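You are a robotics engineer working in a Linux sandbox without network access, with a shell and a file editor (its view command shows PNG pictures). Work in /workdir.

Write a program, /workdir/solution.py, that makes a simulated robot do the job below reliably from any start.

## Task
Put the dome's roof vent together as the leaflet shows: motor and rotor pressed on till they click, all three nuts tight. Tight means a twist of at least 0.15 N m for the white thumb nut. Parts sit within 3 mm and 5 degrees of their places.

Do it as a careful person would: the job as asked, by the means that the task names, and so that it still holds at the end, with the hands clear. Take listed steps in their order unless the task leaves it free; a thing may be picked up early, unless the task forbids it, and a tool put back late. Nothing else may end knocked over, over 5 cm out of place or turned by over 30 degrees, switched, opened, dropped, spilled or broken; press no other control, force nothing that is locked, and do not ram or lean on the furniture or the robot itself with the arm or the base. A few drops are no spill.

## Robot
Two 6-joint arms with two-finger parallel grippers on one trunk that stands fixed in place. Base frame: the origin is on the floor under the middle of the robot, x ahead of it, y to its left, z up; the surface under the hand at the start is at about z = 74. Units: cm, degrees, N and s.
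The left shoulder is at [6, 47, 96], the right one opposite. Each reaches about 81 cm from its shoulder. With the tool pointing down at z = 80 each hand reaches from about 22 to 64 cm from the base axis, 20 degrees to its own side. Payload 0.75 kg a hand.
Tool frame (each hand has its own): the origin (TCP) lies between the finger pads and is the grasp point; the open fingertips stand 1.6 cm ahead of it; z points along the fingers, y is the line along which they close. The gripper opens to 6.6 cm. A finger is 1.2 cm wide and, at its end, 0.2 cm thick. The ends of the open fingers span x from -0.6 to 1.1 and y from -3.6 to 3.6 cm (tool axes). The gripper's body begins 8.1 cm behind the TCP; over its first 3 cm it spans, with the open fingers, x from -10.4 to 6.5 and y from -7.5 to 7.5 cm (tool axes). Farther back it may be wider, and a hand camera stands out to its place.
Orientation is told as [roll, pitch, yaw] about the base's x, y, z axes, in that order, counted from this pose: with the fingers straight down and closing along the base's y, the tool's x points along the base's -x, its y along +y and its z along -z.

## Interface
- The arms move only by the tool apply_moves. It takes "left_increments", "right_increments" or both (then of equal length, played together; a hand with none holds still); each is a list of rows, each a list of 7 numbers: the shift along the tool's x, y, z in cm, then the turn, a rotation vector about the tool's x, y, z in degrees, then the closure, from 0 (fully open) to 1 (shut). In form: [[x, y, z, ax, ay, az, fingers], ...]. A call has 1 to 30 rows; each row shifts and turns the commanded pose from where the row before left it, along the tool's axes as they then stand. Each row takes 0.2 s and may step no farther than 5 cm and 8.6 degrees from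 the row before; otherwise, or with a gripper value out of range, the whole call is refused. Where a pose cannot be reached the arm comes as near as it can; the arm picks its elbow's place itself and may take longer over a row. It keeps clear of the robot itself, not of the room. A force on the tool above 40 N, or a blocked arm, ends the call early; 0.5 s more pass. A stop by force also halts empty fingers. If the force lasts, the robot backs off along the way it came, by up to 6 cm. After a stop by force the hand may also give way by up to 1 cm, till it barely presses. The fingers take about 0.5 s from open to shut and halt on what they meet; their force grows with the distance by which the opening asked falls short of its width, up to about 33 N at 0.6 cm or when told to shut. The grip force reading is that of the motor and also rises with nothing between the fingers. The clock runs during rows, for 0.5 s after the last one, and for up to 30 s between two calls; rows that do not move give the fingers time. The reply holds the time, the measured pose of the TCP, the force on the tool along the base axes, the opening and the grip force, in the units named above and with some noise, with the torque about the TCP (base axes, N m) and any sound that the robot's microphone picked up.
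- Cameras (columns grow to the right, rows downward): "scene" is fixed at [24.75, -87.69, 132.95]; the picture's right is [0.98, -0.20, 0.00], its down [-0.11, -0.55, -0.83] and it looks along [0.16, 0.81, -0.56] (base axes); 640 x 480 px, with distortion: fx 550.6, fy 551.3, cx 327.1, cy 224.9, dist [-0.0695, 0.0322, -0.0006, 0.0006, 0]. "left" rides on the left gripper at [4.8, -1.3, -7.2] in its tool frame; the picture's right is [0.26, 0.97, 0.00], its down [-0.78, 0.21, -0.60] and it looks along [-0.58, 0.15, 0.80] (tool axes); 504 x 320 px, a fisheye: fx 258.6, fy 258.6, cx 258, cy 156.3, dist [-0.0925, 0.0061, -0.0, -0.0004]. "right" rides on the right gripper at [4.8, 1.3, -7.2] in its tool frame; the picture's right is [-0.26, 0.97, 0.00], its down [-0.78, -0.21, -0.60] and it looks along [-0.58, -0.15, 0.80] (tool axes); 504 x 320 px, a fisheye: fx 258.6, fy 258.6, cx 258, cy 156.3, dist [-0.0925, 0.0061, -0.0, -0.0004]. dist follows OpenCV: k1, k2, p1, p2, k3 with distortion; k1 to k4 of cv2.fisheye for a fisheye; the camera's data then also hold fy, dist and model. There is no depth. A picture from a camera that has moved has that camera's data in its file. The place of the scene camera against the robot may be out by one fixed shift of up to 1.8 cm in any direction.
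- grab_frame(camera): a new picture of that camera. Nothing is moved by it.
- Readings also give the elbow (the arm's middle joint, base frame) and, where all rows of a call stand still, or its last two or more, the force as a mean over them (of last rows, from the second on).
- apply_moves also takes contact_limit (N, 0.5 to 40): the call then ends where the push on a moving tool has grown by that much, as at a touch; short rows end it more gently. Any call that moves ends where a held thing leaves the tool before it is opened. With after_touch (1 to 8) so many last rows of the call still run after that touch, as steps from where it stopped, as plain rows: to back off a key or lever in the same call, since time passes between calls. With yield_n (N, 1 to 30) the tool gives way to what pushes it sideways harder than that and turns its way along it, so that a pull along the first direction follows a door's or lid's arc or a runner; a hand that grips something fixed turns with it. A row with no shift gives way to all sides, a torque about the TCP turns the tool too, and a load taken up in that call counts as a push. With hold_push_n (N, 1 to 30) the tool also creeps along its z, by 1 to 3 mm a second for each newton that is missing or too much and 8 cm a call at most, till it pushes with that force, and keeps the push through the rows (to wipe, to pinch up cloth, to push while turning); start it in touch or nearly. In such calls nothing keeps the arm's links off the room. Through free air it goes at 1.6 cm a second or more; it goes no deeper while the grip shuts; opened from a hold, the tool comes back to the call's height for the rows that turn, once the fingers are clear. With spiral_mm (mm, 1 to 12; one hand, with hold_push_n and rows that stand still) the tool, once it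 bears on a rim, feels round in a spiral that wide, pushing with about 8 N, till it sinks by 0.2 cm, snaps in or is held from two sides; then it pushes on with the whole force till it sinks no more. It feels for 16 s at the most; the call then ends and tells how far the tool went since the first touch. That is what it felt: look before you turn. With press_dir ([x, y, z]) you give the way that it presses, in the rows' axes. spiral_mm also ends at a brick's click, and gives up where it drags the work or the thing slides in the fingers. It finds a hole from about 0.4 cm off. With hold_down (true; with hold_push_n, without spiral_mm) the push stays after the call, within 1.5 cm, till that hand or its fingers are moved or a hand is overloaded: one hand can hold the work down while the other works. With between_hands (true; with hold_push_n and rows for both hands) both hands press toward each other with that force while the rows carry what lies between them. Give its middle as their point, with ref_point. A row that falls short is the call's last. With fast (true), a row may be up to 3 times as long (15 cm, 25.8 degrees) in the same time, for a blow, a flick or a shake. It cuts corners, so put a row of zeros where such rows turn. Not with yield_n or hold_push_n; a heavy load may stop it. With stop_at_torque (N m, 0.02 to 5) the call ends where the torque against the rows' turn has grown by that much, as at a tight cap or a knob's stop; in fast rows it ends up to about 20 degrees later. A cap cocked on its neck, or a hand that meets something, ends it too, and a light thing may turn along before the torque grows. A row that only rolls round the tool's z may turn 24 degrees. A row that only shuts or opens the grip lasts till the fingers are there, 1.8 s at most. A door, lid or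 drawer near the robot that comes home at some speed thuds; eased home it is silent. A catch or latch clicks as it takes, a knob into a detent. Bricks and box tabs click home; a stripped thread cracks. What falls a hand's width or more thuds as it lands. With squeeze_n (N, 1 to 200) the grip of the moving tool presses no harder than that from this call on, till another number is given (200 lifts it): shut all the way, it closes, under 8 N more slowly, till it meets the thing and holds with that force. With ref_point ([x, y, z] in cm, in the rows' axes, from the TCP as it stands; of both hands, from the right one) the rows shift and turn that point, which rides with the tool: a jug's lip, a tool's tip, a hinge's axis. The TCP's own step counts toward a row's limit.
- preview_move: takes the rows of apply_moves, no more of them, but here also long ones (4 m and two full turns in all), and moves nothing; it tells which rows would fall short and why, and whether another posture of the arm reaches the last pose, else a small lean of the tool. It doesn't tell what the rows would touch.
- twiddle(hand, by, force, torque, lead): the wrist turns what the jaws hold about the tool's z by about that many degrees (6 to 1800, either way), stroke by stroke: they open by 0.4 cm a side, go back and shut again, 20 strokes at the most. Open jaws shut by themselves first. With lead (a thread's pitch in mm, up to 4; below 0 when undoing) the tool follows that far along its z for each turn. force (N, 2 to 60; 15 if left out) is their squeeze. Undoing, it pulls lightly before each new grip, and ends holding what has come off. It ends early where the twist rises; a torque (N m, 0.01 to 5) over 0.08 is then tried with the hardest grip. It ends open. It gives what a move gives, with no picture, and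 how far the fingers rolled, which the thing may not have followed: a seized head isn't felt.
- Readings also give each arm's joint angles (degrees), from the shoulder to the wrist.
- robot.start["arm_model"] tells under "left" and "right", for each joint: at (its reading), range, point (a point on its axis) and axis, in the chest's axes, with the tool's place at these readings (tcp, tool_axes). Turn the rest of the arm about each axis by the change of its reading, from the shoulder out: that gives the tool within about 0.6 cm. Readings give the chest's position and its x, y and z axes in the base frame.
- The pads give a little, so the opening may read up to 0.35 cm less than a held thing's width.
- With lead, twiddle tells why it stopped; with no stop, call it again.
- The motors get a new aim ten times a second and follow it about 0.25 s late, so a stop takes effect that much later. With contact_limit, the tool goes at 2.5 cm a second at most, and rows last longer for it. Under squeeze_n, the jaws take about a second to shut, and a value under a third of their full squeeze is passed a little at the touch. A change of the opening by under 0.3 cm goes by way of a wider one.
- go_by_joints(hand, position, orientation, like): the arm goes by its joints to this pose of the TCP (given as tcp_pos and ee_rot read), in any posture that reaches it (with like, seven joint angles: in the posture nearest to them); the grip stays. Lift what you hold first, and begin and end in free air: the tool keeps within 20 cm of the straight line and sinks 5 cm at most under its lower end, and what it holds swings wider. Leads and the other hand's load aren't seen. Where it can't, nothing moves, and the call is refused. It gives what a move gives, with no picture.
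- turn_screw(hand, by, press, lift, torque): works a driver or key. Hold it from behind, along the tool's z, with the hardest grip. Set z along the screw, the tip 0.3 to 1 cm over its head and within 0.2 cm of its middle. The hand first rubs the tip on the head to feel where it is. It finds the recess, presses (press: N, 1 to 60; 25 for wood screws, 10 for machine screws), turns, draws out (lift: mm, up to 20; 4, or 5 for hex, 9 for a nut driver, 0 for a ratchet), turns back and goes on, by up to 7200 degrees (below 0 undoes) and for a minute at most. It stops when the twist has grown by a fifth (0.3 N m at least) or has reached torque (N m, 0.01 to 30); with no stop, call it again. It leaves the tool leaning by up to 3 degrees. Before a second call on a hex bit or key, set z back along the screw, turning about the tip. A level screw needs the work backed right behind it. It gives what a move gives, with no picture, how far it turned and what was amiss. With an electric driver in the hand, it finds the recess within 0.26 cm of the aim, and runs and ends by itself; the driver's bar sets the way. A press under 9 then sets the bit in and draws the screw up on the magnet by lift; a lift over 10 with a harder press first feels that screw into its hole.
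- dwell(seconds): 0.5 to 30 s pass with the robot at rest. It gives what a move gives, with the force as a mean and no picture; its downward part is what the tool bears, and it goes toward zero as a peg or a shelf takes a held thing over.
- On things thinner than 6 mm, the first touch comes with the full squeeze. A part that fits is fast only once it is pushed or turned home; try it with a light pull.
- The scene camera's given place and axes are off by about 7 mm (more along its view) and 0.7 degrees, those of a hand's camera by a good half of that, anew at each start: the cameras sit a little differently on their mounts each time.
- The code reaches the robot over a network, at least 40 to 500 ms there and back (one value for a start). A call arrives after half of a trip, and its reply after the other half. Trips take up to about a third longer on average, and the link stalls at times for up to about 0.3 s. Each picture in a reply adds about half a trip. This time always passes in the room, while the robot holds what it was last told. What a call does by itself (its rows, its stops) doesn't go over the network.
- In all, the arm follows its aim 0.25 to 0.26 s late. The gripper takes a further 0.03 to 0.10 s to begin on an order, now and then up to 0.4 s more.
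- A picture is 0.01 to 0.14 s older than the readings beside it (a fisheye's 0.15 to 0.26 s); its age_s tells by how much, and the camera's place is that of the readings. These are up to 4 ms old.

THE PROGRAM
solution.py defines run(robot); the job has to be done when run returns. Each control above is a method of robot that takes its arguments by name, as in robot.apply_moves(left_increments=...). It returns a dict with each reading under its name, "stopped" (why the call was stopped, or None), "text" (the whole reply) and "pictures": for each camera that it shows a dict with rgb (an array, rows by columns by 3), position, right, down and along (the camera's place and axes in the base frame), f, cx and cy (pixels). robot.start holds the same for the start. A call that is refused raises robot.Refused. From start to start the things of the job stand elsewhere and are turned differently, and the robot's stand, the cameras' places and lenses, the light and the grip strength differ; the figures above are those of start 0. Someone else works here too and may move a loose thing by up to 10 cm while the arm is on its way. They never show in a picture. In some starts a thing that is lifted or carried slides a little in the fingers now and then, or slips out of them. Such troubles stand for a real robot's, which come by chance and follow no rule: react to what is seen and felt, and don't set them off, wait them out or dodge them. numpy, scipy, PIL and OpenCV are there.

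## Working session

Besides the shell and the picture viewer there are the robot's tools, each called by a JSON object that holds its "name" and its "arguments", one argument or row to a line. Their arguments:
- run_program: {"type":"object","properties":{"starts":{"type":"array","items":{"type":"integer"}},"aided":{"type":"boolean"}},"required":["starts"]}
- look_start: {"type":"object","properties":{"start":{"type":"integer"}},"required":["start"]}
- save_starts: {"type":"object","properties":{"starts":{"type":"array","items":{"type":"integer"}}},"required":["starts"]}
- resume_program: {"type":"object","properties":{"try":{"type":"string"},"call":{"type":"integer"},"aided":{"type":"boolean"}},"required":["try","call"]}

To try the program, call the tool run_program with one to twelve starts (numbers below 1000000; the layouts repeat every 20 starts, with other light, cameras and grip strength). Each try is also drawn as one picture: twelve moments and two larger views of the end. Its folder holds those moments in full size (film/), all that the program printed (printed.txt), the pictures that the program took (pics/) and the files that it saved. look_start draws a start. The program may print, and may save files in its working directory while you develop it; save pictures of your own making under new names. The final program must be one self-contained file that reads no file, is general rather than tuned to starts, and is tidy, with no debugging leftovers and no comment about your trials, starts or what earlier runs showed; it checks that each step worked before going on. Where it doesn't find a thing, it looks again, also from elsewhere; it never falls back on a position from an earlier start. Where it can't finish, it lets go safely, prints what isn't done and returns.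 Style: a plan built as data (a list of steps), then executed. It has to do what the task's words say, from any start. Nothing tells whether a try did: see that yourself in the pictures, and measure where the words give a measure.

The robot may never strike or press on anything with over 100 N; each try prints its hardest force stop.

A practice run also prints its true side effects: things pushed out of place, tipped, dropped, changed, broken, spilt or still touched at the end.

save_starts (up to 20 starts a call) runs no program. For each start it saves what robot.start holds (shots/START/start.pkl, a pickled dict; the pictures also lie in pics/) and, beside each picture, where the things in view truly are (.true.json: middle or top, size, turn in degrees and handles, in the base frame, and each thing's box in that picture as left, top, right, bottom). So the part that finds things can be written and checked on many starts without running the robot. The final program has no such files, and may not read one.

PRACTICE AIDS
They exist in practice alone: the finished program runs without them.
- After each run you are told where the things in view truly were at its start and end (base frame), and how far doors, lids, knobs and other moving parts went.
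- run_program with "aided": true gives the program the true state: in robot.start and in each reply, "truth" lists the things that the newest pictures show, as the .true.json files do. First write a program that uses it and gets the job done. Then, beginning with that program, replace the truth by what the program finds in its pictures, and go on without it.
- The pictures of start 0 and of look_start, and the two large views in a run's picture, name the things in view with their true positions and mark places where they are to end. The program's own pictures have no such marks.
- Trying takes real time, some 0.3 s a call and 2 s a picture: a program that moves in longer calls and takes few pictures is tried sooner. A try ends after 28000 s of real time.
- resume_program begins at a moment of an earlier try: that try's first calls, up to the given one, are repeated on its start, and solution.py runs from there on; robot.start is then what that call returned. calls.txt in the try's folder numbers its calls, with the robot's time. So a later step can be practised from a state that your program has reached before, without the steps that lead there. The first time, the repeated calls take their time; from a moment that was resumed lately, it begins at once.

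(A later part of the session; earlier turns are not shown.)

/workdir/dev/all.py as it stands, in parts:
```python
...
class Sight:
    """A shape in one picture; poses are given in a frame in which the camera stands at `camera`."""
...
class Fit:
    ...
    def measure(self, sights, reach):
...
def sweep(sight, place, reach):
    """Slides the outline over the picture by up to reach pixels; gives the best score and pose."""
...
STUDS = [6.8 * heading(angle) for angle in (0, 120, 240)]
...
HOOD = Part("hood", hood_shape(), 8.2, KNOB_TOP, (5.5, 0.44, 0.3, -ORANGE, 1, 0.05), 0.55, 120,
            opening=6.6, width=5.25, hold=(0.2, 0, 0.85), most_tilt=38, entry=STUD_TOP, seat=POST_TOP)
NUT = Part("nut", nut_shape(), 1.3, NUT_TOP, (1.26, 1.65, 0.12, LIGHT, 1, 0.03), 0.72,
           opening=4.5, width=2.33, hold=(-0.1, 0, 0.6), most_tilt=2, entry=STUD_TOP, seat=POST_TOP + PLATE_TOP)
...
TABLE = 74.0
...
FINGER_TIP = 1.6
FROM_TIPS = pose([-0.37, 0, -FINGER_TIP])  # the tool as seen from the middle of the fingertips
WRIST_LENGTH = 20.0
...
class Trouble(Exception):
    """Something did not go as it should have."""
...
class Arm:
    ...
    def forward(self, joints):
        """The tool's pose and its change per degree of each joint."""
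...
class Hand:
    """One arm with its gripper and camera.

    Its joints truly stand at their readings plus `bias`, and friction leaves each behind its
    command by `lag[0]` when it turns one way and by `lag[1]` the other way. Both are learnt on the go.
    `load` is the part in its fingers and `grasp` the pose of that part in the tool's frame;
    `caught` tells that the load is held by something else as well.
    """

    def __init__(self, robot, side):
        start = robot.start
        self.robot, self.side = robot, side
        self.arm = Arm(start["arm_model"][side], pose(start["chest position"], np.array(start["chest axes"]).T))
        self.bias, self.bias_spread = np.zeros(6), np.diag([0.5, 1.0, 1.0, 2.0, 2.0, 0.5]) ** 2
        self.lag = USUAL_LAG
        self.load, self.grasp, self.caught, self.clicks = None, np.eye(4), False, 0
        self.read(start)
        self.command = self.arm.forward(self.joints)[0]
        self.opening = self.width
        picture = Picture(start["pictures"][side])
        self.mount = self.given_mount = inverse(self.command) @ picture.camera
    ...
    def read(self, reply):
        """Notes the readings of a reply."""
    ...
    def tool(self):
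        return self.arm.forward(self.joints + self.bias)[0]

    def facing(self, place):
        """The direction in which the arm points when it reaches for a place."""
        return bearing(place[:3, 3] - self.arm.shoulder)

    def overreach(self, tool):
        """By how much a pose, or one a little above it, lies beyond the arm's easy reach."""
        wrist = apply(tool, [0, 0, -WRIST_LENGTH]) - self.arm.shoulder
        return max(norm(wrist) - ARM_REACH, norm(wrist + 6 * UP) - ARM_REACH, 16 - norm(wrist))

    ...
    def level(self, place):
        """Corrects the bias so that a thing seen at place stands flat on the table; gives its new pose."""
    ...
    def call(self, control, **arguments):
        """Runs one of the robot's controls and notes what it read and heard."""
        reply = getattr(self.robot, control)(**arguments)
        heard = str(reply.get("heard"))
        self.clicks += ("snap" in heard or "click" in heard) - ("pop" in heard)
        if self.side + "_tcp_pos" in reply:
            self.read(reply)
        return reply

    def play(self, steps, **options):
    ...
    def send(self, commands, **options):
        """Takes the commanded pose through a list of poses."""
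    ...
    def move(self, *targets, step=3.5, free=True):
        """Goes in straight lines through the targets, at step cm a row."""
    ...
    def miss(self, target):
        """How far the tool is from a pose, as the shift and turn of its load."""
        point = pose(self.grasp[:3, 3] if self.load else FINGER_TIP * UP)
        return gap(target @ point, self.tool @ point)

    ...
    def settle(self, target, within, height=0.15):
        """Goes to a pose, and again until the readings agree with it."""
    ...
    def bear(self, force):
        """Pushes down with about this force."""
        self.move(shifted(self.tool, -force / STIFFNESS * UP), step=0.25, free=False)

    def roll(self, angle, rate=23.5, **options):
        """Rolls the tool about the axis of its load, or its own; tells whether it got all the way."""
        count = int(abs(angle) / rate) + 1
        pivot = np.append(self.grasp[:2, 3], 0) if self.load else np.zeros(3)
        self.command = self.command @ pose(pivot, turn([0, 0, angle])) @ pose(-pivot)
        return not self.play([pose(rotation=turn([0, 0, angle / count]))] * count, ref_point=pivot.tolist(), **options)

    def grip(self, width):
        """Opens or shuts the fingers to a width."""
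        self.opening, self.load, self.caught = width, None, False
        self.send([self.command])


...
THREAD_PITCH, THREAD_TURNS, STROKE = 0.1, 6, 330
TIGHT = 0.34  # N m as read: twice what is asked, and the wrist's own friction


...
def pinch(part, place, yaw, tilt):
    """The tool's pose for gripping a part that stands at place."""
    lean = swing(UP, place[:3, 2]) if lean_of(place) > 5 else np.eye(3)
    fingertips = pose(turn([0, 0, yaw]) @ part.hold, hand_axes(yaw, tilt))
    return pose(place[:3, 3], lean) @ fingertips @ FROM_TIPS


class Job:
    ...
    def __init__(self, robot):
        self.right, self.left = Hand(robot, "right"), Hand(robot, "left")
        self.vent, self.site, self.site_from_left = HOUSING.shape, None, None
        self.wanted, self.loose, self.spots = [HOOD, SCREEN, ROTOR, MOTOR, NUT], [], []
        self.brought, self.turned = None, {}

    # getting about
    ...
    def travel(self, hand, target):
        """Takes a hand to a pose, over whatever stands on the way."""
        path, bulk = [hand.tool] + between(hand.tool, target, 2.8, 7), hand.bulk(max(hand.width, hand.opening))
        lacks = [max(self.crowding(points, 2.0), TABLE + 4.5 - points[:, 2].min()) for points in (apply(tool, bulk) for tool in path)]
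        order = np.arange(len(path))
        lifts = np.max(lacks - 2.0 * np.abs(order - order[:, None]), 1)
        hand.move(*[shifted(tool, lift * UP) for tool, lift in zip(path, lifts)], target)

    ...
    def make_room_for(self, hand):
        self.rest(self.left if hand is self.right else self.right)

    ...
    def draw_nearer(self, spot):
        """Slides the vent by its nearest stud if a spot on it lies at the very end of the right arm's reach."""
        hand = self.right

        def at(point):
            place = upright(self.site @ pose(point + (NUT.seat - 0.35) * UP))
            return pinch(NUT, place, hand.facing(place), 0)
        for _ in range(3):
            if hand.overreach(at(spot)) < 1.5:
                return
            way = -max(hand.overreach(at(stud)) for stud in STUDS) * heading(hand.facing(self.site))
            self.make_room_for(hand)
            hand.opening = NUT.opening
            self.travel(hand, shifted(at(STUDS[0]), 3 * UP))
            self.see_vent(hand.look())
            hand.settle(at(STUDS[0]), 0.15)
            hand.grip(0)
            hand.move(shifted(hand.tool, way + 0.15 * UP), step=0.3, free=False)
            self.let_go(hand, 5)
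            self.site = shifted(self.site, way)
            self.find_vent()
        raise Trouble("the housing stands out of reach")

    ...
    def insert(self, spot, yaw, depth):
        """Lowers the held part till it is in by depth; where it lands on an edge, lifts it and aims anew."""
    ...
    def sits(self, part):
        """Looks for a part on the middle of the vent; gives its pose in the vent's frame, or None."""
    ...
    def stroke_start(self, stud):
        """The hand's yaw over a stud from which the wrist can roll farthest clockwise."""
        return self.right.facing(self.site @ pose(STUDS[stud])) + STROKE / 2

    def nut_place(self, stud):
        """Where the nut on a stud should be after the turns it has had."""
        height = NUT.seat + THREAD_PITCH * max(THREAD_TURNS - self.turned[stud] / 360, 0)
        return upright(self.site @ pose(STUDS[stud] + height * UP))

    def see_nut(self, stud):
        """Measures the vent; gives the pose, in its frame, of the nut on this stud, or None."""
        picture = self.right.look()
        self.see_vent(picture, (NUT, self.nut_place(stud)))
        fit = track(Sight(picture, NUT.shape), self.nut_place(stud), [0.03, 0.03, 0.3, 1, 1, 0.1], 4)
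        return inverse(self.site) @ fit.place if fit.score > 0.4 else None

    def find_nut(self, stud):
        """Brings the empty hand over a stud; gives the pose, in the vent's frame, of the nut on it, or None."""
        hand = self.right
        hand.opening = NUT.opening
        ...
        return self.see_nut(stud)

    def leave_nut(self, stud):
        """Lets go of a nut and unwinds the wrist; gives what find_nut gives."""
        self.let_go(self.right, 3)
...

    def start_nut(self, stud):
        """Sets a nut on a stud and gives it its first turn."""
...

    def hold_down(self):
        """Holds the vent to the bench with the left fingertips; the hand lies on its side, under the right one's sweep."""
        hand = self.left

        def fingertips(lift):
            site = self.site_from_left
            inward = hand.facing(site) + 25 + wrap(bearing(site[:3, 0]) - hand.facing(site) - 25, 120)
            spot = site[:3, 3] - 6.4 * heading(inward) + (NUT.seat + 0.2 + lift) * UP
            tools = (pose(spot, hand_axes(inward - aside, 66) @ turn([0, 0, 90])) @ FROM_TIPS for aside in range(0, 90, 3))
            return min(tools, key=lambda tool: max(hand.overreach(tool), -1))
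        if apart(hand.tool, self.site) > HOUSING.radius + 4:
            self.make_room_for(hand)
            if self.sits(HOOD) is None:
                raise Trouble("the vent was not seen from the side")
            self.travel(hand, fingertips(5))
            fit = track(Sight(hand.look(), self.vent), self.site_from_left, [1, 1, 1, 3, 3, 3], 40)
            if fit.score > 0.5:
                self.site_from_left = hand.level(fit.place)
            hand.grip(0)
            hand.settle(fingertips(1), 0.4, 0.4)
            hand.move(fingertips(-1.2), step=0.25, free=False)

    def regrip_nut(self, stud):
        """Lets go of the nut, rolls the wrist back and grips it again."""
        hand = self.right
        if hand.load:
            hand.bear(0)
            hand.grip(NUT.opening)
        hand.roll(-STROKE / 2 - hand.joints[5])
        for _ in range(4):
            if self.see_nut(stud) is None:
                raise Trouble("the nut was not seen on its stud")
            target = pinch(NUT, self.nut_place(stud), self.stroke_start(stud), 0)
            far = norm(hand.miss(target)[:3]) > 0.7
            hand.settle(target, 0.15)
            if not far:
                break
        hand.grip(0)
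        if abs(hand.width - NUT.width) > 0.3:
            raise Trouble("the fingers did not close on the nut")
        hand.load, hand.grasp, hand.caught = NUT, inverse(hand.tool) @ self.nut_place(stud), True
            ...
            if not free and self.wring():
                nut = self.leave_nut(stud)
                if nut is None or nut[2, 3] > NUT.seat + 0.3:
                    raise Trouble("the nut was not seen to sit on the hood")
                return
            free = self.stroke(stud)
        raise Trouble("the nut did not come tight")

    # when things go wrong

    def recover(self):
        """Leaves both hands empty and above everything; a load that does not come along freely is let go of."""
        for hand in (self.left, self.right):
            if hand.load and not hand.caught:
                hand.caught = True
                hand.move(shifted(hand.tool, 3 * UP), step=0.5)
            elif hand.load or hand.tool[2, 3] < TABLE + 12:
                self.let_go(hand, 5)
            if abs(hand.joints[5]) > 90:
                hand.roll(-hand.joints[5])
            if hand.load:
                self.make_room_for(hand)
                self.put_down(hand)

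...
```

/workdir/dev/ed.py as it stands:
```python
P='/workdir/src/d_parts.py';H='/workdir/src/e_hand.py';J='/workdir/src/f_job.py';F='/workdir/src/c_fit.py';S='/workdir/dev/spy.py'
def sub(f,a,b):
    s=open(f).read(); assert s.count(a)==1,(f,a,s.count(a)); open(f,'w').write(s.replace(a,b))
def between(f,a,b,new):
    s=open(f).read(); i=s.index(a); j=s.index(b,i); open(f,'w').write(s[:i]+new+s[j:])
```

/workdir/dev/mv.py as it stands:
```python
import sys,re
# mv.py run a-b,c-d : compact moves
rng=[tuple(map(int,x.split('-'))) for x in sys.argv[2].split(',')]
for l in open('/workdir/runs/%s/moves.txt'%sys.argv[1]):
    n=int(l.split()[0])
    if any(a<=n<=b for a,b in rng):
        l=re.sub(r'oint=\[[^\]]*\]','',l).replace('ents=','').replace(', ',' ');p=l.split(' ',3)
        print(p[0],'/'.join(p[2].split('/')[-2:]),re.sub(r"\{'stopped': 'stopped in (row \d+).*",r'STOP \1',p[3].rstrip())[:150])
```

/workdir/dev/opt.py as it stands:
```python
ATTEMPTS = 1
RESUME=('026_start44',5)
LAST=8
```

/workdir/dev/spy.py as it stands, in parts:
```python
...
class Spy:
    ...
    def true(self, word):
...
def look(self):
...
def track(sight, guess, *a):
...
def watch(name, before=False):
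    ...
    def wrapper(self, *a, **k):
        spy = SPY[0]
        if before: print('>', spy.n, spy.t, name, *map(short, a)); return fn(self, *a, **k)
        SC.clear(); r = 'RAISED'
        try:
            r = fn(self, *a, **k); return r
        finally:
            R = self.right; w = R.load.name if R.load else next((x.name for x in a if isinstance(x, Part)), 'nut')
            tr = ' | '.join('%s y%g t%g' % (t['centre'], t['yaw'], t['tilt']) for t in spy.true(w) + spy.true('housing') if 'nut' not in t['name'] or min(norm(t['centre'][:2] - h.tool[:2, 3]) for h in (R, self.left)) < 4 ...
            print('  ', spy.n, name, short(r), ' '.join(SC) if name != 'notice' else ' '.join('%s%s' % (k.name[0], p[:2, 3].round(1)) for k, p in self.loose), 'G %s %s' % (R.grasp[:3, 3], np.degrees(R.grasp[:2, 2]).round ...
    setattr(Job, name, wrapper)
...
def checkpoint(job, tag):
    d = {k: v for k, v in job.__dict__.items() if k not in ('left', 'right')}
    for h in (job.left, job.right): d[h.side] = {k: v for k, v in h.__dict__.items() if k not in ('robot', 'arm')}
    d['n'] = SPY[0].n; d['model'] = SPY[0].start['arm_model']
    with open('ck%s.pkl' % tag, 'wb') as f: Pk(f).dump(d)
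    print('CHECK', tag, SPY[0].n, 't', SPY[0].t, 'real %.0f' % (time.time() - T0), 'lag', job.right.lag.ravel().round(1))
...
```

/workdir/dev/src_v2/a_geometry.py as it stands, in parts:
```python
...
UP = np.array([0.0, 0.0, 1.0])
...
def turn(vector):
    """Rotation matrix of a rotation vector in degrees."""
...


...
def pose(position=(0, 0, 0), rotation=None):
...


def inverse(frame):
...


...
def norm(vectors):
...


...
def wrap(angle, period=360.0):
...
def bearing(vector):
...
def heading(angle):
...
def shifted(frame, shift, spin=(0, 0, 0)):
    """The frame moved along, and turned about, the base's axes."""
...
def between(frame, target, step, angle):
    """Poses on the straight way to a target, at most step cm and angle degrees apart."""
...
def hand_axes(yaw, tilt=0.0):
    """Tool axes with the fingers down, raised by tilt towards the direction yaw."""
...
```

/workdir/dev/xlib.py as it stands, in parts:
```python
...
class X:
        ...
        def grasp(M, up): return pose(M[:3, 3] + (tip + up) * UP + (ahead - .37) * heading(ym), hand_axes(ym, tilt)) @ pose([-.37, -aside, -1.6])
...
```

View /workdir/runs/034_start44/film.png

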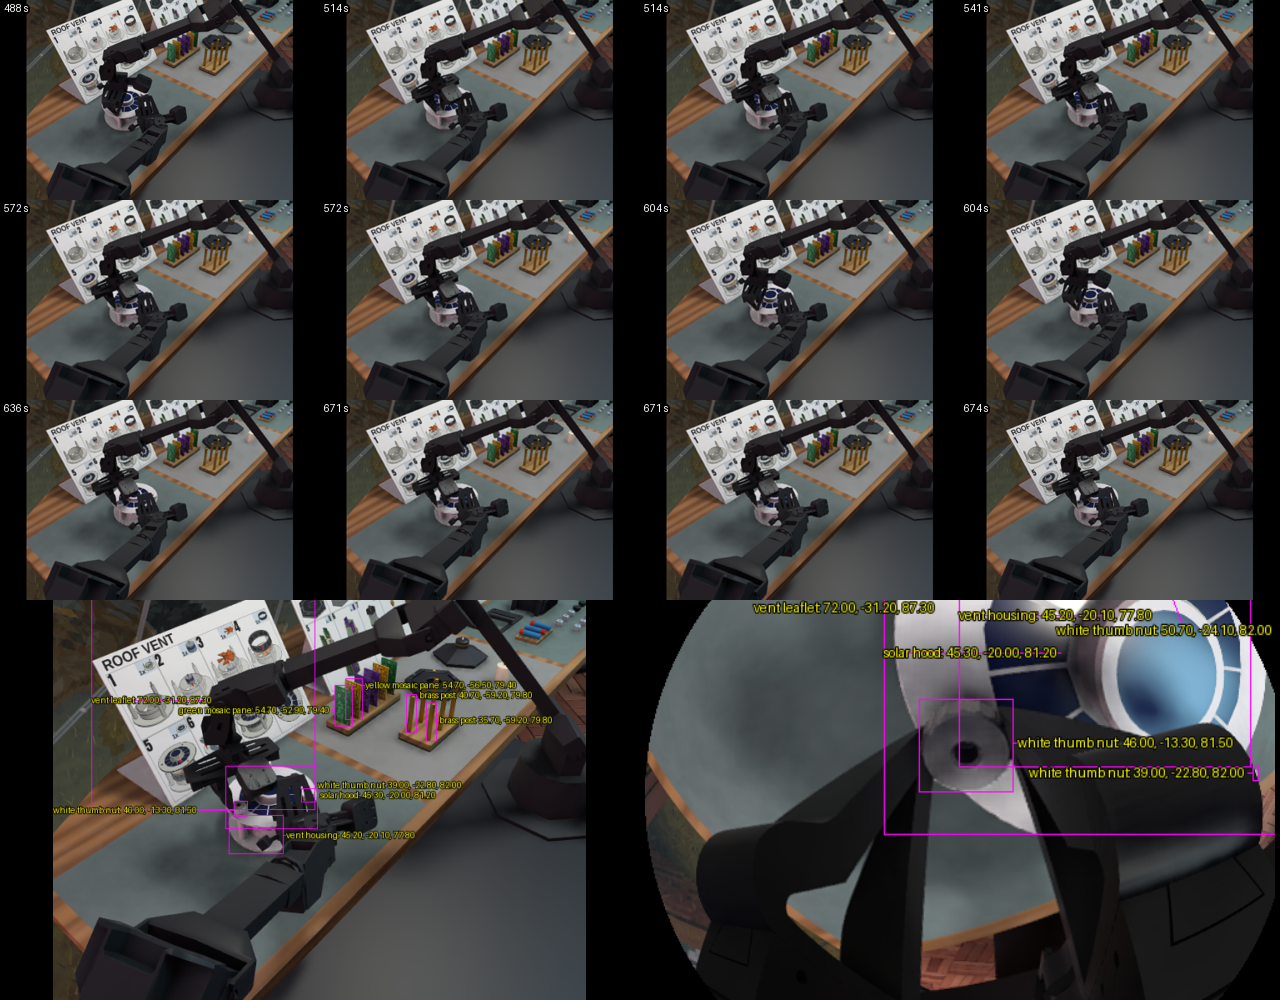

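```bash
cd /workdir && cat > /tmp/e1.py <<'EOF'
import sys; sys.path.insert(0,'/workdir/dev')
from ed import *
sub(H,'''    `caught` tells that the load is held by something else as well.
    """

    def __init__(self, robot, side):
        start = robot.start
        self.robot, self.side = robot, side
''','''    `caught` tells that the load is held by something else as well. `pair` lists both hands.
    """

    def __init__(self, robot, side, pair):
        start = robot.start
        self.robot, self.side, self.pair = robot, side, pair
        pair.append(self)
''')
sub(H,'''        """Runs one of the robot's controls and notes what it read and heard."""''','''        """Runs one of the robot's controls and notes what it read and heard; a stop relaxes both arms."""''')
sub(H,'''        if self.side + "_tcp_pos" in reply:
            self.read(reply)
        return reply
''','''        for hand in self.pair:
            if hand.side + "_tcp_pos" in reply:
                hand.read(reply)
            if reply.get("stopped"):
                hand.command = hand.arm.forward(hand.joints)[0]
        return reply
''')
sub(J,'''TIGHT = 0.34  # N m as read: twice what is asked, and the wrist's own friction
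''','''# Twists on a nut in N m as read, which takes in the wrist's friction and lies well above what the nut keeps.
SLACK, FIRM, TIGHT = 0.13, 0.24, 0.42
''')
sub(J,'''        self.right, self.left = Hand(robot, "right"), Hand(robot, "left")
''','''        self.right = Hand(robot, "right", [])
        self.left = Hand(robot, "left", self.right.pair)
''')
sub(J,'''        self.brought, self.turned = None, {}
''','''        self.brought, self.turned, self.pressing = None, {}, None
''')
between(J,'''    def hold_down(self):''','''    # when things go wrong''','''    def hold_down(self):
        """Holds the vent to the bench with the left fingertips; the hand lies on its side, under the right one's sweep."""
        hand = self.left

        def fingertips(lift):
            site = self.site_from_left
            inward = hand.facing(site) + 25 + wrap(bearing(site[:3, 0]) - hand.facing(site) - 25, 120)
            spot = site[:3, 3] - 6.4 * heading(inward) + (NUT.seat + 0.2 + lift) * UP
            tools = (pose(spot, hand_axes(inward - aside, 66) @ turn([0, 0, 90])) @ FROM_TIPS for aside in range(0, 90, 3))
            return min(tools, key=lambda tool: max(hand.overreach(tool), -1))
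        if self.pressing is None:
            self.make_room_for(hand)
            if self.sits(HOOD) is None:
                raise Trouble("the vent was not seen from the side")
            self.travel(hand, fingertips(5))
            fit = track(Sight(hand.look(), self.vent), self.site_from_left, [1, 1, 1, 3, 3, 3], 40)
            if fit.score > 0.5:
                self.site_from_left = hand.level(fit.place)
            hand.grip(0)
            hand.settle(fingertips(1), 0.4, 0.4)
            hand.move(fingertips(-0.3), step=0.25, free=False)
            wrist = pose([0, 0, -WRIST_LENGTH])
            hand.move(hand.tool @ wrist @ pose(rotation=turn([7, 0, 0])) @ inverse(wrist), step=0.25, free=False)
            if abs(hand.miss(fingertips(0))[2]) > 1.2:
                raise Trouble("the left fingertips did not come to rest on the hood")
            self.pressing = hand.command
        elif hand.command is not self.pressing:
            hand.send(between(hand.command, self.pressing, 0.5, 2)[:-1] + [self.pressing])

    def regrip_nut(self, stud):
        """Lets go of the nut, rolls the wrist back and grips it again."""
        hand = self.right
        if hand.load:
            hand.bear(0)
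            hand.grip(NUT.opening)
        hand.roll(-STROKE / 2 - hand.joints[5])
        for _ in range(4):
            if self.see_nut(stud) is None:
                raise Trouble("the nut was not seen on its stud")
            target = pinch(NUT, self.nut_place(stud), self.stroke_start(stud), 0)
            far = norm(hand.miss(target)[:3]) > 0.7
            hand.settle(target, 0.15, 0.2)
            if not far:
                break
        hand.grip(0)
        if abs(hand.width - NUT.width) > 0.3:
            raise Trouble("the fingers did not close on the nut")
        hand.load, hand.grasp, hand.caught = NUT, inverse(hand.tool) @ self.nut_place(stud), True
        hand.grasp[1, 3] = 0

    def stroke(self, stud):
        """Turns the held nut as far as the wrist goes, slowly near the thread's end; tells whether it ran freely."""
        hand, first = self.right, self.right.joints[5]
        hand.bear(7 if self.turned[stud] < 360 else 2)
        rate = 23.5 if self.turned[stud] + STROKE < 360 * (THREAD_TURNS - 0.3) else 10
        free = hand.roll(STROKE / 2 - first, rate, stop_at_torque=FIRM)
        self.turned[stud] += hand.joints[5] - first
        return free and hand.twist < SLACK

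    def wring(self, stud):
        """Turns the held nut on slowly, as far as one grip keeps its hold; gives the highest twist that it stood."""
        hand, twists = self.right, [0.0]
        hand.bear(6)
        while len(twists) <= 4 and twists[-1] < TIGHT:
            hand.roll(14, 1.5)
            self.turned[stud] += 14
            twists.append(hand.twist)
        return max(twists)

    def tighten(self, stud):
        """Screws a nut down till it has stood a firm twist in several grips: fewer if one of them reached the full measure."""
        if self.find_nut(stud) is None:
            self.recover()
            self.start_nut(stud)
        if self.pressing is None:
            self.hold_down()
            self.find_nut(stud)
        free, proofs = True, 0
        for _ in range(THREAD_TURNS + 12):
            self.regrip_nut(stud)
            twist = 0.0 if free else self.wring(stud)
            proofs += (twist > FIRM) + (twist > TIGHT)
            if proofs >= 3:
                nut = self.leave_nut(stud)
                if nut is None or nut[2, 3] > NUT.seat + 0.3:
                    raise Trouble("the nut was not seen to sit on the hood")
                return
            free = twist < SLACK and self.stroke(stud)
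            self.hold_down()
        raise Trouble("the nut did not come tight")

''')
sub(J,'''        """Leaves both hands empty and above everything; a load that does not come along freely is let go of."""
''','''        """Leaves both hands empty and above everything; a load that does not come along freely is let go of."""
        self.pressing = None
''')
sub(J,'''            way = -max(hand.overreach(at(stud)) for stud in STUDS) * heading(hand.facing(self.site))
''','''            near, _, far = sorted(STUDS, key=lambda stud: hand.overreach(at(stud)))
            way = -hand.overreach(at(far)) * heading(hand.facing(self.site))
''')
sub(J,'shifted(at(STUDS[0]), 3 * UP)','shifted(at(near), 3 * UP)')
sub(J,'hand.settle(at(STUDS[0]), 0.15)','hand.settle(at(near), 0.15)')
sub(S,"if k not in ('robot', 'arm')}","if k not in ('robot', 'arm', 'pair')}")
sub(S,"'b%s' % R.bias[1:5].round(1) if name == 'overlook' else '')","'b%s' % R.bias[1:5].round(1) if name == 'overlook' else 'L%.0f R%.0f z%.2f' % (self.left.force[2], R.force[2], R.tool[2, 3] - TABLE - NUT.seat - FINGER_TIP) if name in ('stroke', 'wring') else '')")
EOF
python3 /tmp/e1.py && python3 - <<'EOF'
import sys
exec(open('/workdir/src/a_geometry.py').read())
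print((hand_axes(-30,66)@turn([0,0,90]))[2,1])
EOF
echo "ATTEMPTS = 1; RESUME=('027_start44',8); LAST=99" > dev/opt.py; python3 dev/build.py spy.py opt.py; sed -n 1,60p runs/027_start44/out.txt | grep -n "CHECK\|==" | cut -c1-100
```

```text
0.9135454576426009
2:CHECK 5 154 t 0 real 169 lag [-0.  -2.5 -0.   0.1 -0.6 -0.1  0.3  0.   0.8  0.4 -0.1  0.1]
3:== start the first nut
16:CHECK 6 198 t 231.8 real 255 lag [-0.2 -2.5  0.5  0.  -1.  -0.3  0.2 -0.   1.4  0.6 -0.5 -0. ]
17:== start the second nut
33:CHECK 7 244 t 281.9 real 338 lag [-0.1 -2.6  0.5  0.2 -0.9 -0.3  0.2 -0.   1.3  0.6 -0.4 -0.1]
34:== start the third nut
45:CHECK 8 275 t 320.7 real 400 lag [-0.2 -2.4  0.2  0.1 -0.7 -0.4  0.1  0.2  1.2  0.5 -0.3 -0.2]
46:== tighten the second nut
```

{"name": "resume_program", "arguments": {
  "try": "027_start44",
  "call": 275,
  "aided": true
}}

```text
start 44: the program ran to its end; ended at 382 s after 45 calls; force stops 0; side effects: wv hood is still touched; wv nut is still touched; picture: runs/035_start44/film.png
truly, at the start (base frame, cm): vent housing middle [48.2, -14.2, 77.8], turned -90.0 degrees; insect screen middle [52.7, -33.6, 75.4], turned -91.0 degrees; solar hood middle [50.7, 5.8, 75.0], turned -90.0 degrees; fan motor middle [28.0, -18.3, 75.7], turned -65.0 degrees; fan rotor middle [34.7, -35.8, 75.0], turned -119.0 degrees; white thumb nut middle [39.8, -1.0, 74.8], turned -95.0 degrees; white thumb nut middle [32.0, 1.0, 74.8], turned -80.0 degrees; white thumb nut middle [31.4, -5.7, 74.8], turned -67.0 degrees; brass post middle [35.7, -59.2, 79.8], turned -90.0 degrees; brass post middle [40.7, -59.2, 79.8], turned -90.0 degrees; green mosaic pane middle [54.7, -52.9, 79.4], turned 0.0 degrees; yellow mosaic pane middle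 [54.7, -56.5, 79.4], turned 0.0 degrees; brass post middle [35.7, -64.2, 79.8], turned -90.0 degrees; brass post middle [40.7, -64.2, 79.8], turned -90.0 degrees; vent leaflet middle [72.0, -31.2, 87.3], turned -90.0 degrees; purple mosaic pane middle [54.7, -60.1, 79.4], turned 0.0 degrees
truly, at the end (base frame, cm): vent housing middle [46.7, -16.3, 77.8], turned -93.0 degrees; solar hood middle [46.6, -16.3, 81.4], turned -93.0 degrees; white thumb nut middle [43.0, -22.0, 82.0], turned 75.0 degrees; white thumb nut middle [43.7, -10.2, 82.0], turned 48.0 degrees; white thumb nut middle [53.5, -16.7, 82.0], turned 116.0 degrees; vent leaflet middle [72.0, -31.2, 87.3], turned -90.0 degrees; green mosaic pane middle [54.7, -52.9, 79.4], turned 0.0 degrees; brass post middle [40.7, -59.2, 79.8], turned -90.0 degrees; brass post middle [35.7, -59.2, 79.8], turned -90.0 degrees; yellow mosaic pane middle [54.7, -56.5, 79.4], turned 0.0 degrees
truly, parts that move: dome door turns from 0 (shut) to 95 (open) degrees: 0 at the start, 0 to 0 on the way, 0 at the end
Traceback (most recent call last):
  File "solution.py", line 1567, in run
    main(spy)
    ~~~~^^^^^
  File "solution.py", line 1452, in run
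    if not carry_out(job, *step):
           ~~~~~~~~~^^^^^^^^^^^^
  File "solution.py", line 1557, in carry_out
    return _carry(job, name, *a)
  File "solution.py", line 1442, in carry_out
    action(job, *arguments)
    ~~~~~~^^^^^^^^^^^^^^^^^
  File "solution.py", line 1384, in tighten
    twist = 0.0 if free else self.wring(stud)
                             ~~~~~~~~~~^^^^^^
  File "solution.py", line 1520, in wrapper
    r = fn(self, *a, **k); return r
  File "solution.py", line 1368, in wring
    hand.roll(14, 1.5)
    ~~~~~~~~~^^^^^^^^^
  File "solution.py", line 817, in roll
    return not self.play([pose(rotation=turn([0, 0, angle / count]))] * count, ref_point=pivot.tolist(), **options)
               ~~~~~~~~~^^^^^^^^^^^^^^^^^^^^^^^^^^^^^^^^^^^^^^^^^^^^^^^^^^^^^^^^^^^^^^^^^^^^^^^^^^^^^^^^^^^^^^^^^^^
  File "solution.py", line 742, in play
    reply = self.call("apply_moves", **{self.side + "_increments": rows[first:first + 30]}, **options)
  File "solution.py", line 727, in call
    reply = getattr(self.robot, control)(**arguments)
  File "solution.py", line 1479, in call
    if ABORT and any(w in str(extra) for w in ('other arm', 'leant', 'blocked')): raise RuntimeError('abort')
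                                                                                  ^^^^^^^^^^^^^^^^^^^^^^^^^^^
RuntimeError: abort
Traceback (most recent call last):
RuntimeError: abort
 real 327 cpu 2
```

```bash
cd /workdir && sed -n 1,22p runs/035_start44/out.txt | cut -c1-420; python3 dev/mv.py 035_start44 295-330
```

```text
[(True, array([ 4.1 ,  0.9 , -6.53])), (True, array([ 4.36, -0.95, -7.35]))]
CHECK 8 278 t 0 real 215 lag [-0.2 -2.4  0.2  0.1 -0.7 -0.4  0.1  0.2  1.2  0.5 -0.3 -0.2]
== tighten the second nut
   280 see_nut [-3.39 -5.95  7.01] y0.0 t[ 0.  -1.6] 0.89/197 0.69/77  TRUE [43.1, -10.1, 82.0] y84 t0 | [46.2, -16.1, 77.8] y-93 t0 
> 280 325.1 hold_down
> 281 329.0 stand_by
   283 sits [0.07 0.1  6.23] y-0.7 t[ 0.2 -0.2] 0.75/288 0.73/106 0.74/106  TRUE [46.3, -16.1, 81.2] y-93 t0 | [46.2, -16.1, 77.8] y-93 t0 
   291 see_nut [-3.42 -5.86  7.31] y0.0 t[-1.   1.3] 0.89/195 0.72/76  TRUE [43.1, -10.1, 82.0] y84 t0 | [46.2, -16.1, 77.8] y-93 t0 
   293 see_nut [-3.44 -5.91  6.82] y0.0 t[-0.9 -0.2] 0.83/137 0.69/78  TRUE [43.1, -10.1, 82.0] y84 t0 | [46.2, -16.1, 77.8] y-93 t0 
   296 see_nut [-3.45 -5.87  6.95] y0.0 t[-1.7  1.2] 0.85/106 0.55/77  TRUE [43.1, -10.1, 82.0] y84 t0 | [46.2, -16.1, 77.8] y-93 t0 
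   ! 299 358.0 apply_moves {'stopped': 'stopped in row 6 (right hand): the torque grew by the amount asked; the commanded pose is now the measured one'}
   299 stroke False  G [0.38 0.   2.25] [-0.2 -0.2] TRUE [44.1, -10.6, 82.0] y17 t0 | [46.6, -16.9, 77.8] y-98 t0 L1 R6 z0.95
> 299 358.0 hold_down
   304 see_nut [-3.4  -5.88  6.85] y-0.0 t[0.2 0.6] 0.82/89 0.59/67  TRUE [43.7, -10.2, 82.0] y49 t0 | [46.7, -16.3, 77.8] y-94 t0 
   311 see_nut [-3.41 -5.89  6.87] y0.0 t[-0.2  0.1] 0.84/105 0.52/77  TRUE [43.7, -10.2, 82.0] y49 t0 | [46.7, -16.3, 77.8] y-94 t0 
   ! 320 382.2 apply_moves {'stopped': 'stopped in row 10 (right hand): the arm was blocked (hand on the other arm); the commanded pose is now the measured one'}
   320 wring RAISED  G [0.27 0.   2.27] [ 0.1 -0.6] TRUE [43.7, -10.2, 82.0] y48 t0 | [46.7, -16.3, 77.8] y-93 t0 L10 R15 z1.15
Traceback (most recent call last):
  File "solution.py", line 1567, in run
    main(spy)
    ~~~~^^^^^
  File "solution.py", line 1452, in run
295 settle/move r 1 [42.98 -10.61 83.46] [3.1 -0.3 -148.4] F [4.0 5.5 0.7] T [-0.15 0.09 0.01] w 4.54 0.1
297 regrip_nut/grip r 1 [43.01 -10.7 83.44] [3.2 -0.3 -148.6] F [2.6 0.1 0.5] T [0.19 0.11 0.02] w 2.38 31.3
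298 bear/move r 2 [43.03 -10.69 83.44] [3.1 -0.1 -148.5] F [0.9 0.8 18.5] T [-0.09 0.22 -0.07] w 2.38 31.0
299 stroke/roll r 15  rque=0.24 [44.24 -10.99 83.29] [0.0 3.8 127.8] F [11.1 3.8 5.8] T [-0.08 -0.05 -0.01] w 2.23 31.1 STOP row 6
300 tighten/hold_down l 7 [38.58 -15.63 81.72] [63.1 2.9 -121.0] F [3.7 -3.4 8.7] T [0.09 -0.2 0.13] w 0.0 24.4
301 bear/move r 1 [44.09 -10.89 83.31] [0.0 3.7 129.3] F [12.5 5.7 0.4] T [-0.14 -0.04 0.01] w 2.22 31.0
302 regrip_nut/grip r 1 [44.06 -10.86 83.31] [0.0 3.7 129.4] F [1.7 2.6 0.1] T [-0.04 0.12 -0.02] w 4.52 0.1
303 regrip_nut/roll r 4  [42.78 -10.12 83.31] [2.7 -0.2 -149.8] F [1.4 3.3 -0.3] T [-0.11 -0.02 -0.14] w 4.56 1.5
305 settle/move r 1 [42.78 -10.16 83.32] [2.8 -0.2 -148.8] F [6.1 7.6 10.2] T [-0.72 0.89 -0.3] w 4.55 0.7
306 settle/move r 1 [42.81 -10.25 83.32] [2.8 -0.5 -147.3] F [-7.3 -6.7 0.6] T [0.1 -0.04 -0.01] w 4.52 0.0
307 settle/move r 1 [43.02 -10.45 83.36] [3.3 -0.4 -147.4] F [-7.4 -7.1 0.2] T [0.12 -0.07 0.04] w 4.52 0.0
308 settle/move r 1 [43.26 -10.55 83.35] [3.3 -0.2 -147.7] F [-7.0 -7.5 1.4] T [-0.08 0.14 0.0] w 4.52 0.0
309 settle/move r 1 [43.34 -10.59 83.37] [3.3 -0.1 -147.9] F [-6.3 -5.7 0.5] T [0.14 -0.07 -0.01] w 4.52 0.0
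310 settle/move r 1 [43.42 -10.65 83.38] [3.3 -0.1 -148.2] F [-3.6 -2.3 1.5] T [-0.04 0.11 0.01] w 4.52 0.1
312 settle/trim r 1 [43.31 -10.67 83.36] [3.4 -0.4 -148.2] F [2.7 3.3 -0.8] T [0.18 -0.05 0.0] w 4.52 0.0
313 settle/move r 1 [43.58 -10.61 83.4] [3.4 0.3 -148.5] F [-3.5 -4.1 1.8] T [-0.11 0.12 -0.04] w 4.52 0.1
314 settle/trim r 1 [43.45 -10.63 83.41] [3.9 0.2 -148.5] F [3.3 2.2 -2.4] T [0.12 -0.11 0.01] w 4.52 0.0
315 settle/trim r 1 [43.49 -10.56 83.46] [4.4 0.6 -148.1] F [5.5 4.6 1.2] T [-0.04 0.34 -0.01] w 4.52 0.0
316 settle/trim r 1 [43.44 -10.68 83.5] [5.0 0.3 -148.1] F [1.9 0.6 -0.7] T [0.08 -0.07 0.03] w 4.52 0.1
317 settle/move r 1 [43.53 -10.69 83.45] [3.0 0.0 -148.6] F [-5.4 -5.5 0.8] T [-0.1 0.04 0.0] w 4.52 0.0
318 regrip_nut/grip r 1 [43.61 -10.77 83.43] [3.0 0.0 -148.7] F [-8.1 -8.5 1.4] T [0.14 -0.06 0.0] w 2.26 31.2
319 bear/move r 2 [43.61 -10.78 83.42] [3.0 0.4 -148.6] F [5.2 3.2 15.3] T [0.01 0.29 -0.07] w 2.26 31.3
320 wring/roll r 10  [43.62 -10.83 83.45] [2.7 0.6 -154.2] F [2.3 2.1 4.0] T [-0.15 0.86 0.07] w 2.24 30.5 STOP row 10
```

View /workdir/runs/035_start44/film.png

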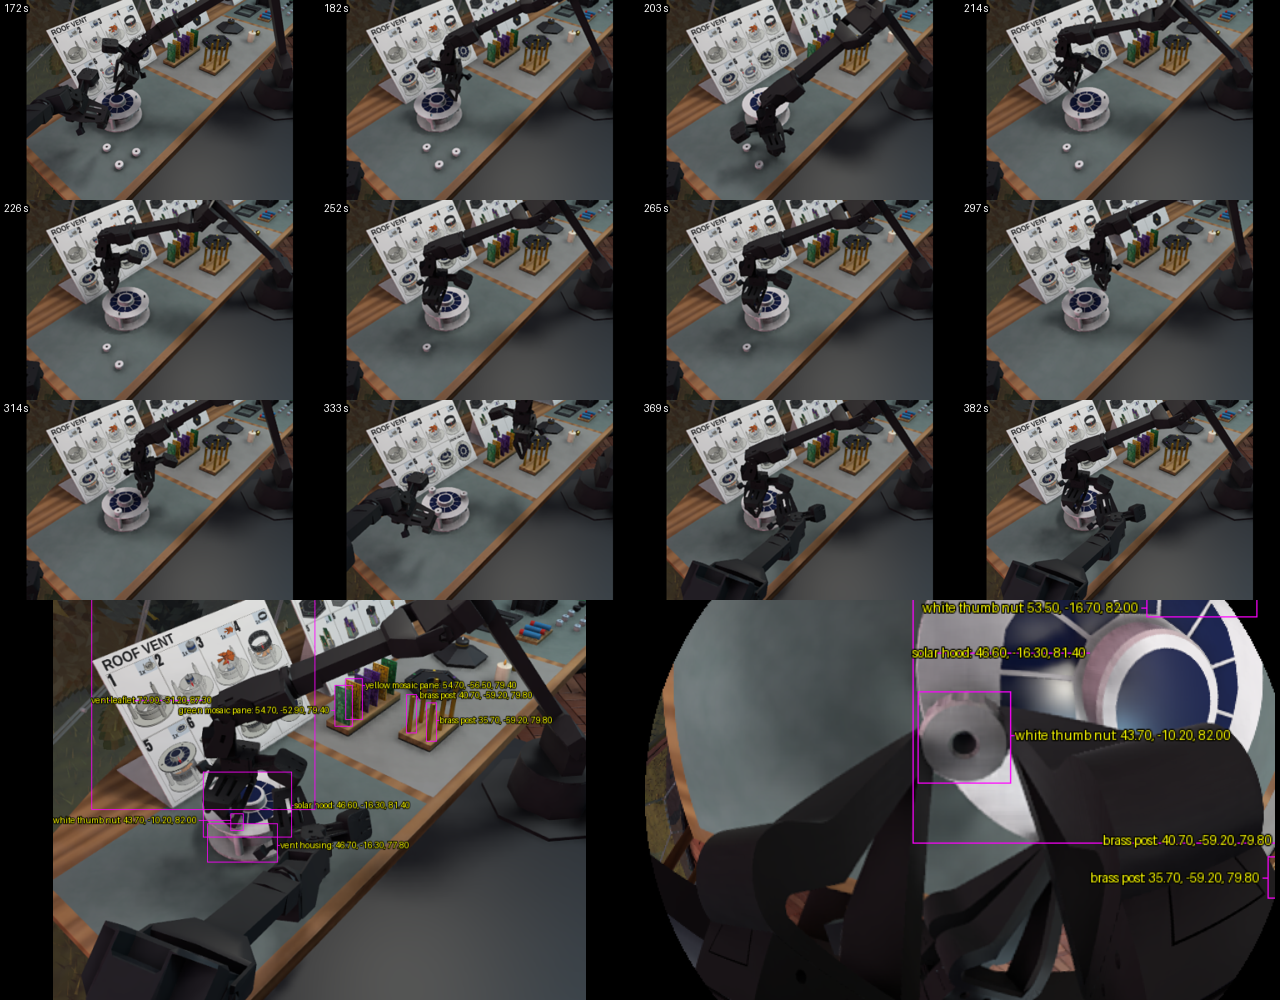

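```bash
cd /workdir && cat src/c_fit.py; python3 - <<'EOF'
import json,glob
seen=[]
for f in sorted(glob.glob('/workdir/shots/*/pics/*scene*.true.json')):
    d=json.load(open(f)); d=d if isinstance(d,list) else d.get('things',d)
    for t in d:
        if 'housing' in t['name']: seen.append((int(f.split('/')[3]),*t['centre'][:2],t['yaw']))
print(sorted(seen))
EOF
```

```text
# ---------------------------------------------------------------- outlines and their fit to pictures

class Shape:
    """The edges of a part made of upright round pieces, and the solids that hide them.

    An edge's shade is +1 where it is lighter on its left (inside, for a ring), -1 where
    it is darker there and 0 where that depends on the light.
    """

    def __init__(self):
        self.edges, self.solids = [], []

    def ring(self, radius, z, shade=0, side=0, at=(0, 0), count=48, name=""):
        """A level circle; side +1 keeps the half that faces the camera, -1 the other."""
        angles = (np.arange(count) + 0.5) * 2 * np.pi / count
        outward = np.column_stack([np.cos(angles), np.sin(angles), np.zeros(count)])
        points = outward * radius + [at[0], at[1], z]
        tangents = np.cross(UP, outward)

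        def trace(eye):
            facing = np.sum(outward * (eye - points), 1)
            return points, tangents, facing * side >= 0
        self.edges.append((trace, shade, name))
        return self

    def wall(self, radius, low, high, shade=0, at=(0, 0), count=5, name=""):
        """The two upright borders of a cylinder."""
        heights = np.tile(np.linspace(low, high, count), 2)
        hands = np.repeat([1.0, -1.0], count)

        def trace(eye):
            towards = eye[:2] - at[:2]
            angles = np.arctan2(towards[1], towards[0]) + hands * np.arccos(radius / max(norm(towards), radius))
            points = np.column_stack([at[0] + radius * np.cos(angles), at[1] + radius * np.sin(angles), heights])
            return points, hands[:, None] * UP, np.full(2 * count, norm(towards) > radius + 0.15 * (eye[2] - high))
        self.edges.append((trace, shade, name))
        return self

    def line(self, start, end, shade=0, count=5, name=""):
        start, end = np.array(start, float), np.array(end, float)
        points = start + ((np.arange(count) + 0.5) / count)[:, None] * (end - start)
        tangents = np.tile(unit(end - start), (count, 1))
        self.edges.append((lambda eye: (points, tangents, np.ones(count, bool)), shade, name))
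        return self

    def solid(self, inner, outer, low, high, at=(0, 0)):
        self.solids.append((np.array(at[:2], float), inner, outer, low, high))
        return self

    def carrying(self, other, z):
        """A new shape: this one with another standing at height z on its axis."""
        def raised(trace):
            def moved(eye):
                points, tangents, shown = trace(eye - z * UP)
                return points + z * UP, tangents, shown
            return moved
        both = Shape()
        both.edges = self.edges + [(raised(trace), shade, name) for trace, shade, name in other.edges]
        both.solids = self.solids + [(*solid[:3], solid[3] + z, solid[4] + z) for solid in other.solids]
        return both

    def hides(self, points, eye, margin=-0.04):
        """Which points lie behind the solids, these grown by margin."""
        hidden = np.zeros(len(points), bool)
        way = eye - points
        rise = np.where(np.abs(way[:, 2]) < 1e-6, 1e-6, way[:, 2])
        for at, inner, outer, low, high in self.solids:
            ends = np.sort([(low - margin - points[:, 2]) / rise, (high + margin - points[:, 2]) / rise], 0).clip(0, 1)
            offset = points[:, :2] - at
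            closest = (-np.sum(offset * way[:, :2], 1) / np.maximum(np.sum(way[:, :2] ** 2, 1), 1e-9)).clip(*ends)
            least, first, last = (norm(offset + way[:, :2] * part[:, None]) for part in (closest, *ends))
            hidden |= (ends[1] > ends[0]) & (least < outer + margin) & (np.maximum(first, last) > inner - margin)
        return hidden

    def outline(self, eye):
        """Points, tangents, shades, names and visibility of the edges as seen from eye."""
        traces = [trace(eye) for trace, _, _ in self.edges]
        points, tangents, shown = (np.concatenate(column) for column in zip(*traces))
        sizes = [len(trace[0]) for trace in traces]
        shades = np.repeat([edge[1] for edge in self.edges], sizes)
        names = np.repeat([edge[2] for edge in self.edges], sizes)
        return points, tangents, shades, names, shown & ~self.hides(points, eye)


class Sight:
    """A shape in one picture; poses are given in a frame in which the camera stands at `camera`."""

    def __init__(self, picture, shape, camera=None, covers=()):
        self.picture, self.shape, self.covers = picture, shape, covers
        self.camera = picture.camera if camera is None else camera

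    def trace(self, place):
        """The visible edge points of the shape standing at place."""
        to_camera = inverse(self.camera) @ place
        eye = inverse(to_camera)[:3, 3]
        points, tangents, shades, names, shown = self.shape.outline(eye)
        for shape, other in self.covers:
            across = inverse(other) @ place
            shown &= ~shape.hides(apply(across, points), apply(across, eye), 0.12)
        pixels = self.picture.project(apply(to_camera, points))
        along = unit(self.picture.project(apply(to_camera, points + 0.01 * tangents)) - pixels)
        keep = np.flatnonzero(shown & self.picture.shows(pixels))
        left = np.column_stack([along[:, 1], -along[:, 0]])
        return Trace(to_camera, keep, points[keep], pixels[keep], left[keep], shades[keep], names[keep])

    def match(self, trace, reach):
        """For each traced point, the offset in pixels of the likeliest edge within reach, and its weight."""
        steps = np.arange(-reach - 1, reach + 1.01, 0.5)
        spots = trace.pixels[:, None] + steps[:, None] * trace.left[:, None]
        along = trace.left[:, None, ::-1] * [1, -1]
        values = sum(sample(self.picture.smooth, spots + shift * along) for shift in (-1.0, 0.0, 1.0)) / 3
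        slope = values[:, 2:] - values[:, :-2]
        size = edge_size(slope, trace.shades[:, None]) * self.picture.shows(spots[:, 1:-1])
        before, here, after = size[:, :-2], size[:, 1:-1], size[:, 2:]
        contrast = here / (values[:, 2:-2].mean(2) + 25) * ((here >= before) & (here > after))
        best = np.argmax(np.sqrt(contrast) * np.exp(-0.5 * (steps[2:-2] / (0.7 * reach)) ** 2), 1)
        rows = np.arange(len(best))
        a, b, c = before[rows, best], here[rows, best], after[rows, best]
        offsets = steps[2:-2][best] + np.clip(0.25 * (c - a) / np.maximum(2 * b - a - c, 1e-6), -0.25, 0.25)
        return offsets, np.clip((contrast[rows, best] - 0.015) / 0.06, 0, 1)


class Trace:
    def __init__(self, to_camera, index, points, pixels, left, shades, names):
        self.to_camera, self.index, self.points, self.pixels = to_camera, index, points, pixels
        self.left, self.shades, self.names = left, shades, names


def edge_size(slope, shades):
    """Size of a colour slope, or zero where it runs against the expected shade."""
    return np.sqrt(np.mean(slope ** 2, -1)) * (slope.mean(-1) * shades >= 0)


class Fit:
    """The pose at which shapes' edges lie on those of their pictures.

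    spread holds the pose's likely error around `expected` (cm along and degrees about its own
    axes). score is the share of the visible edge points that were found.
    """

    def __init__(self, sights, start, spread, reaches=(6, 4, 3, 2, 2), expected=None):
        self.place = start
        expected = start if expected is None else expected
        stiffness = 1 / np.asarray(spread, float) ** 2
        for reach in reaches:
            slopes, offsets, weights, _ = self.measure(sights, reach)
            drift = inverse(expected) @ self.place
            drift = np.concatenate([drift[:3, 3], turn_of(drift)])
            step = np.zeros(6)
            for width in np.array([0.8, 0.5, 0.35, 0.3]) * reach:
                trust = weights / (1 + ((offsets - slopes @ step) / width) ** 2) ** 2
                normal = slopes.T @ (slopes * trust[:, None]) + np.diag(stiffness)
                step = np.linalg.solve(normal, slopes.T @ (trust * offsets) - stiffness * drift)
            self.place = self.place @ pose(step[:3], turn(step[3:]))
        _, offsets, weights, self.names = self.measure(sights, 3)
        self.found = np.minimum(2 * weights, 1) * np.exp(-0.5 * (offsets / 0.9) ** 2)
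        self.count = len(offsets)
        self.score = float(self.found.sum() / max(self.count, 15))
        self.error = np.sqrt(np.diag(np.linalg.inv(normal)))

    def measure(self, sights, reach):
        columns = []
        for sight in sights:
            trace = sight.trace(self.place)
            moves = [np.broadcast_to(axis, trace.points.shape) for axis in np.eye(3)]
            moves += [np.radians(np.cross(axis, trace.points)) for axis in np.eye(3)]
            moved = sight.picture.project(apply(trace.to_camera, trace.points + 0.01 * np.array(moves)))
            slopes = np.sum((moved - trace.pixels) * trace.left, 2).T / 0.01
            columns.append((slopes, *sight.match(trace, reach), trace.names))
        return [np.concatenate(column) for column in zip(*columns)]

    def share(self, name):
        """Share of the visible points of the named edges that were found."""
        chosen = self.names == name
        return float(self.found[chosen].sum() / max(chosen.sum(), 3))


def sweep(sight, place, reach):
    """Slides the outline over the picture by up to reach pixels; gives the best score and pose."""
    trace = sight.trace(place)
    if len(trace.points) < 8:
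        return 0.0, place
    thin = slice(None, None, len(trace.points) // 160 + 1)
    steps = np.arange(-reach, reach + 0.1, 2.0)
    shifts = np.stack(np.meshgrid(steps, steps), -1).reshape(-1, 2)
    spots = trace.pixels[thin] + shifts[:, None]
    ahead, behind = (sample(sight.picture.blurred, spots + way * trace.left[thin]) for way in (1.5, -1.5))
    contrast = edge_size(ahead - behind, trace.shades[thin]) / ((ahead + behind).mean(2) / 2 + 25)
    shown = sight.picture.shows(spots)
    scores = np.sum(np.minimum(contrast / 0.2, 1) * shown, 1) / np.maximum(shown.sum(1), 0.8 * shown.shape[1])
    best = np.argmax(scores)
    middle = trace.pixels.mean(0)
    slide = swing(sight.picture.ray(middle), sight.picture.ray(middle + shifts[best]))
    centre = apply(trace.to_camera, trace.points.mean(0))
    return float(scores[best]), pose(sight.camera[:3, :3] @ (slide @ centre - centre)) @ place


[(0, 48.2, -14.2, -90.0), (1, 48.2, -14.2, -90.0), (2, 47.8, -12.7, -93.0), (3, 48.2, -14.2, -90.0), (4, 48.2, -14.2, -90.0), (5, 48.2, -14.2, -90.0), (6, 47.9, -13.3, -91.0), (7, 48.2, -14.2, -90.0), (8, 47.9, -13.0, -86.0), (9, 48.2, -14.2, -90.0), (10, 47.7, -12.8, -88.0), (11, 49.2, -13.1, -90.0), (12, 48.2, -14.1, -90.0), (13, 48.3, -13.6, -81.0), (14, 48.2, -14.2, -90.0), (15, 48.2, -14.2, -90.0), (16, 48.2, -14.2, -90.0), (17, 48.2, -14.2, -90.0), (18, 47.2, -14.0, -69.0), (19, 48.2, -14.2, -90.0)]
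```

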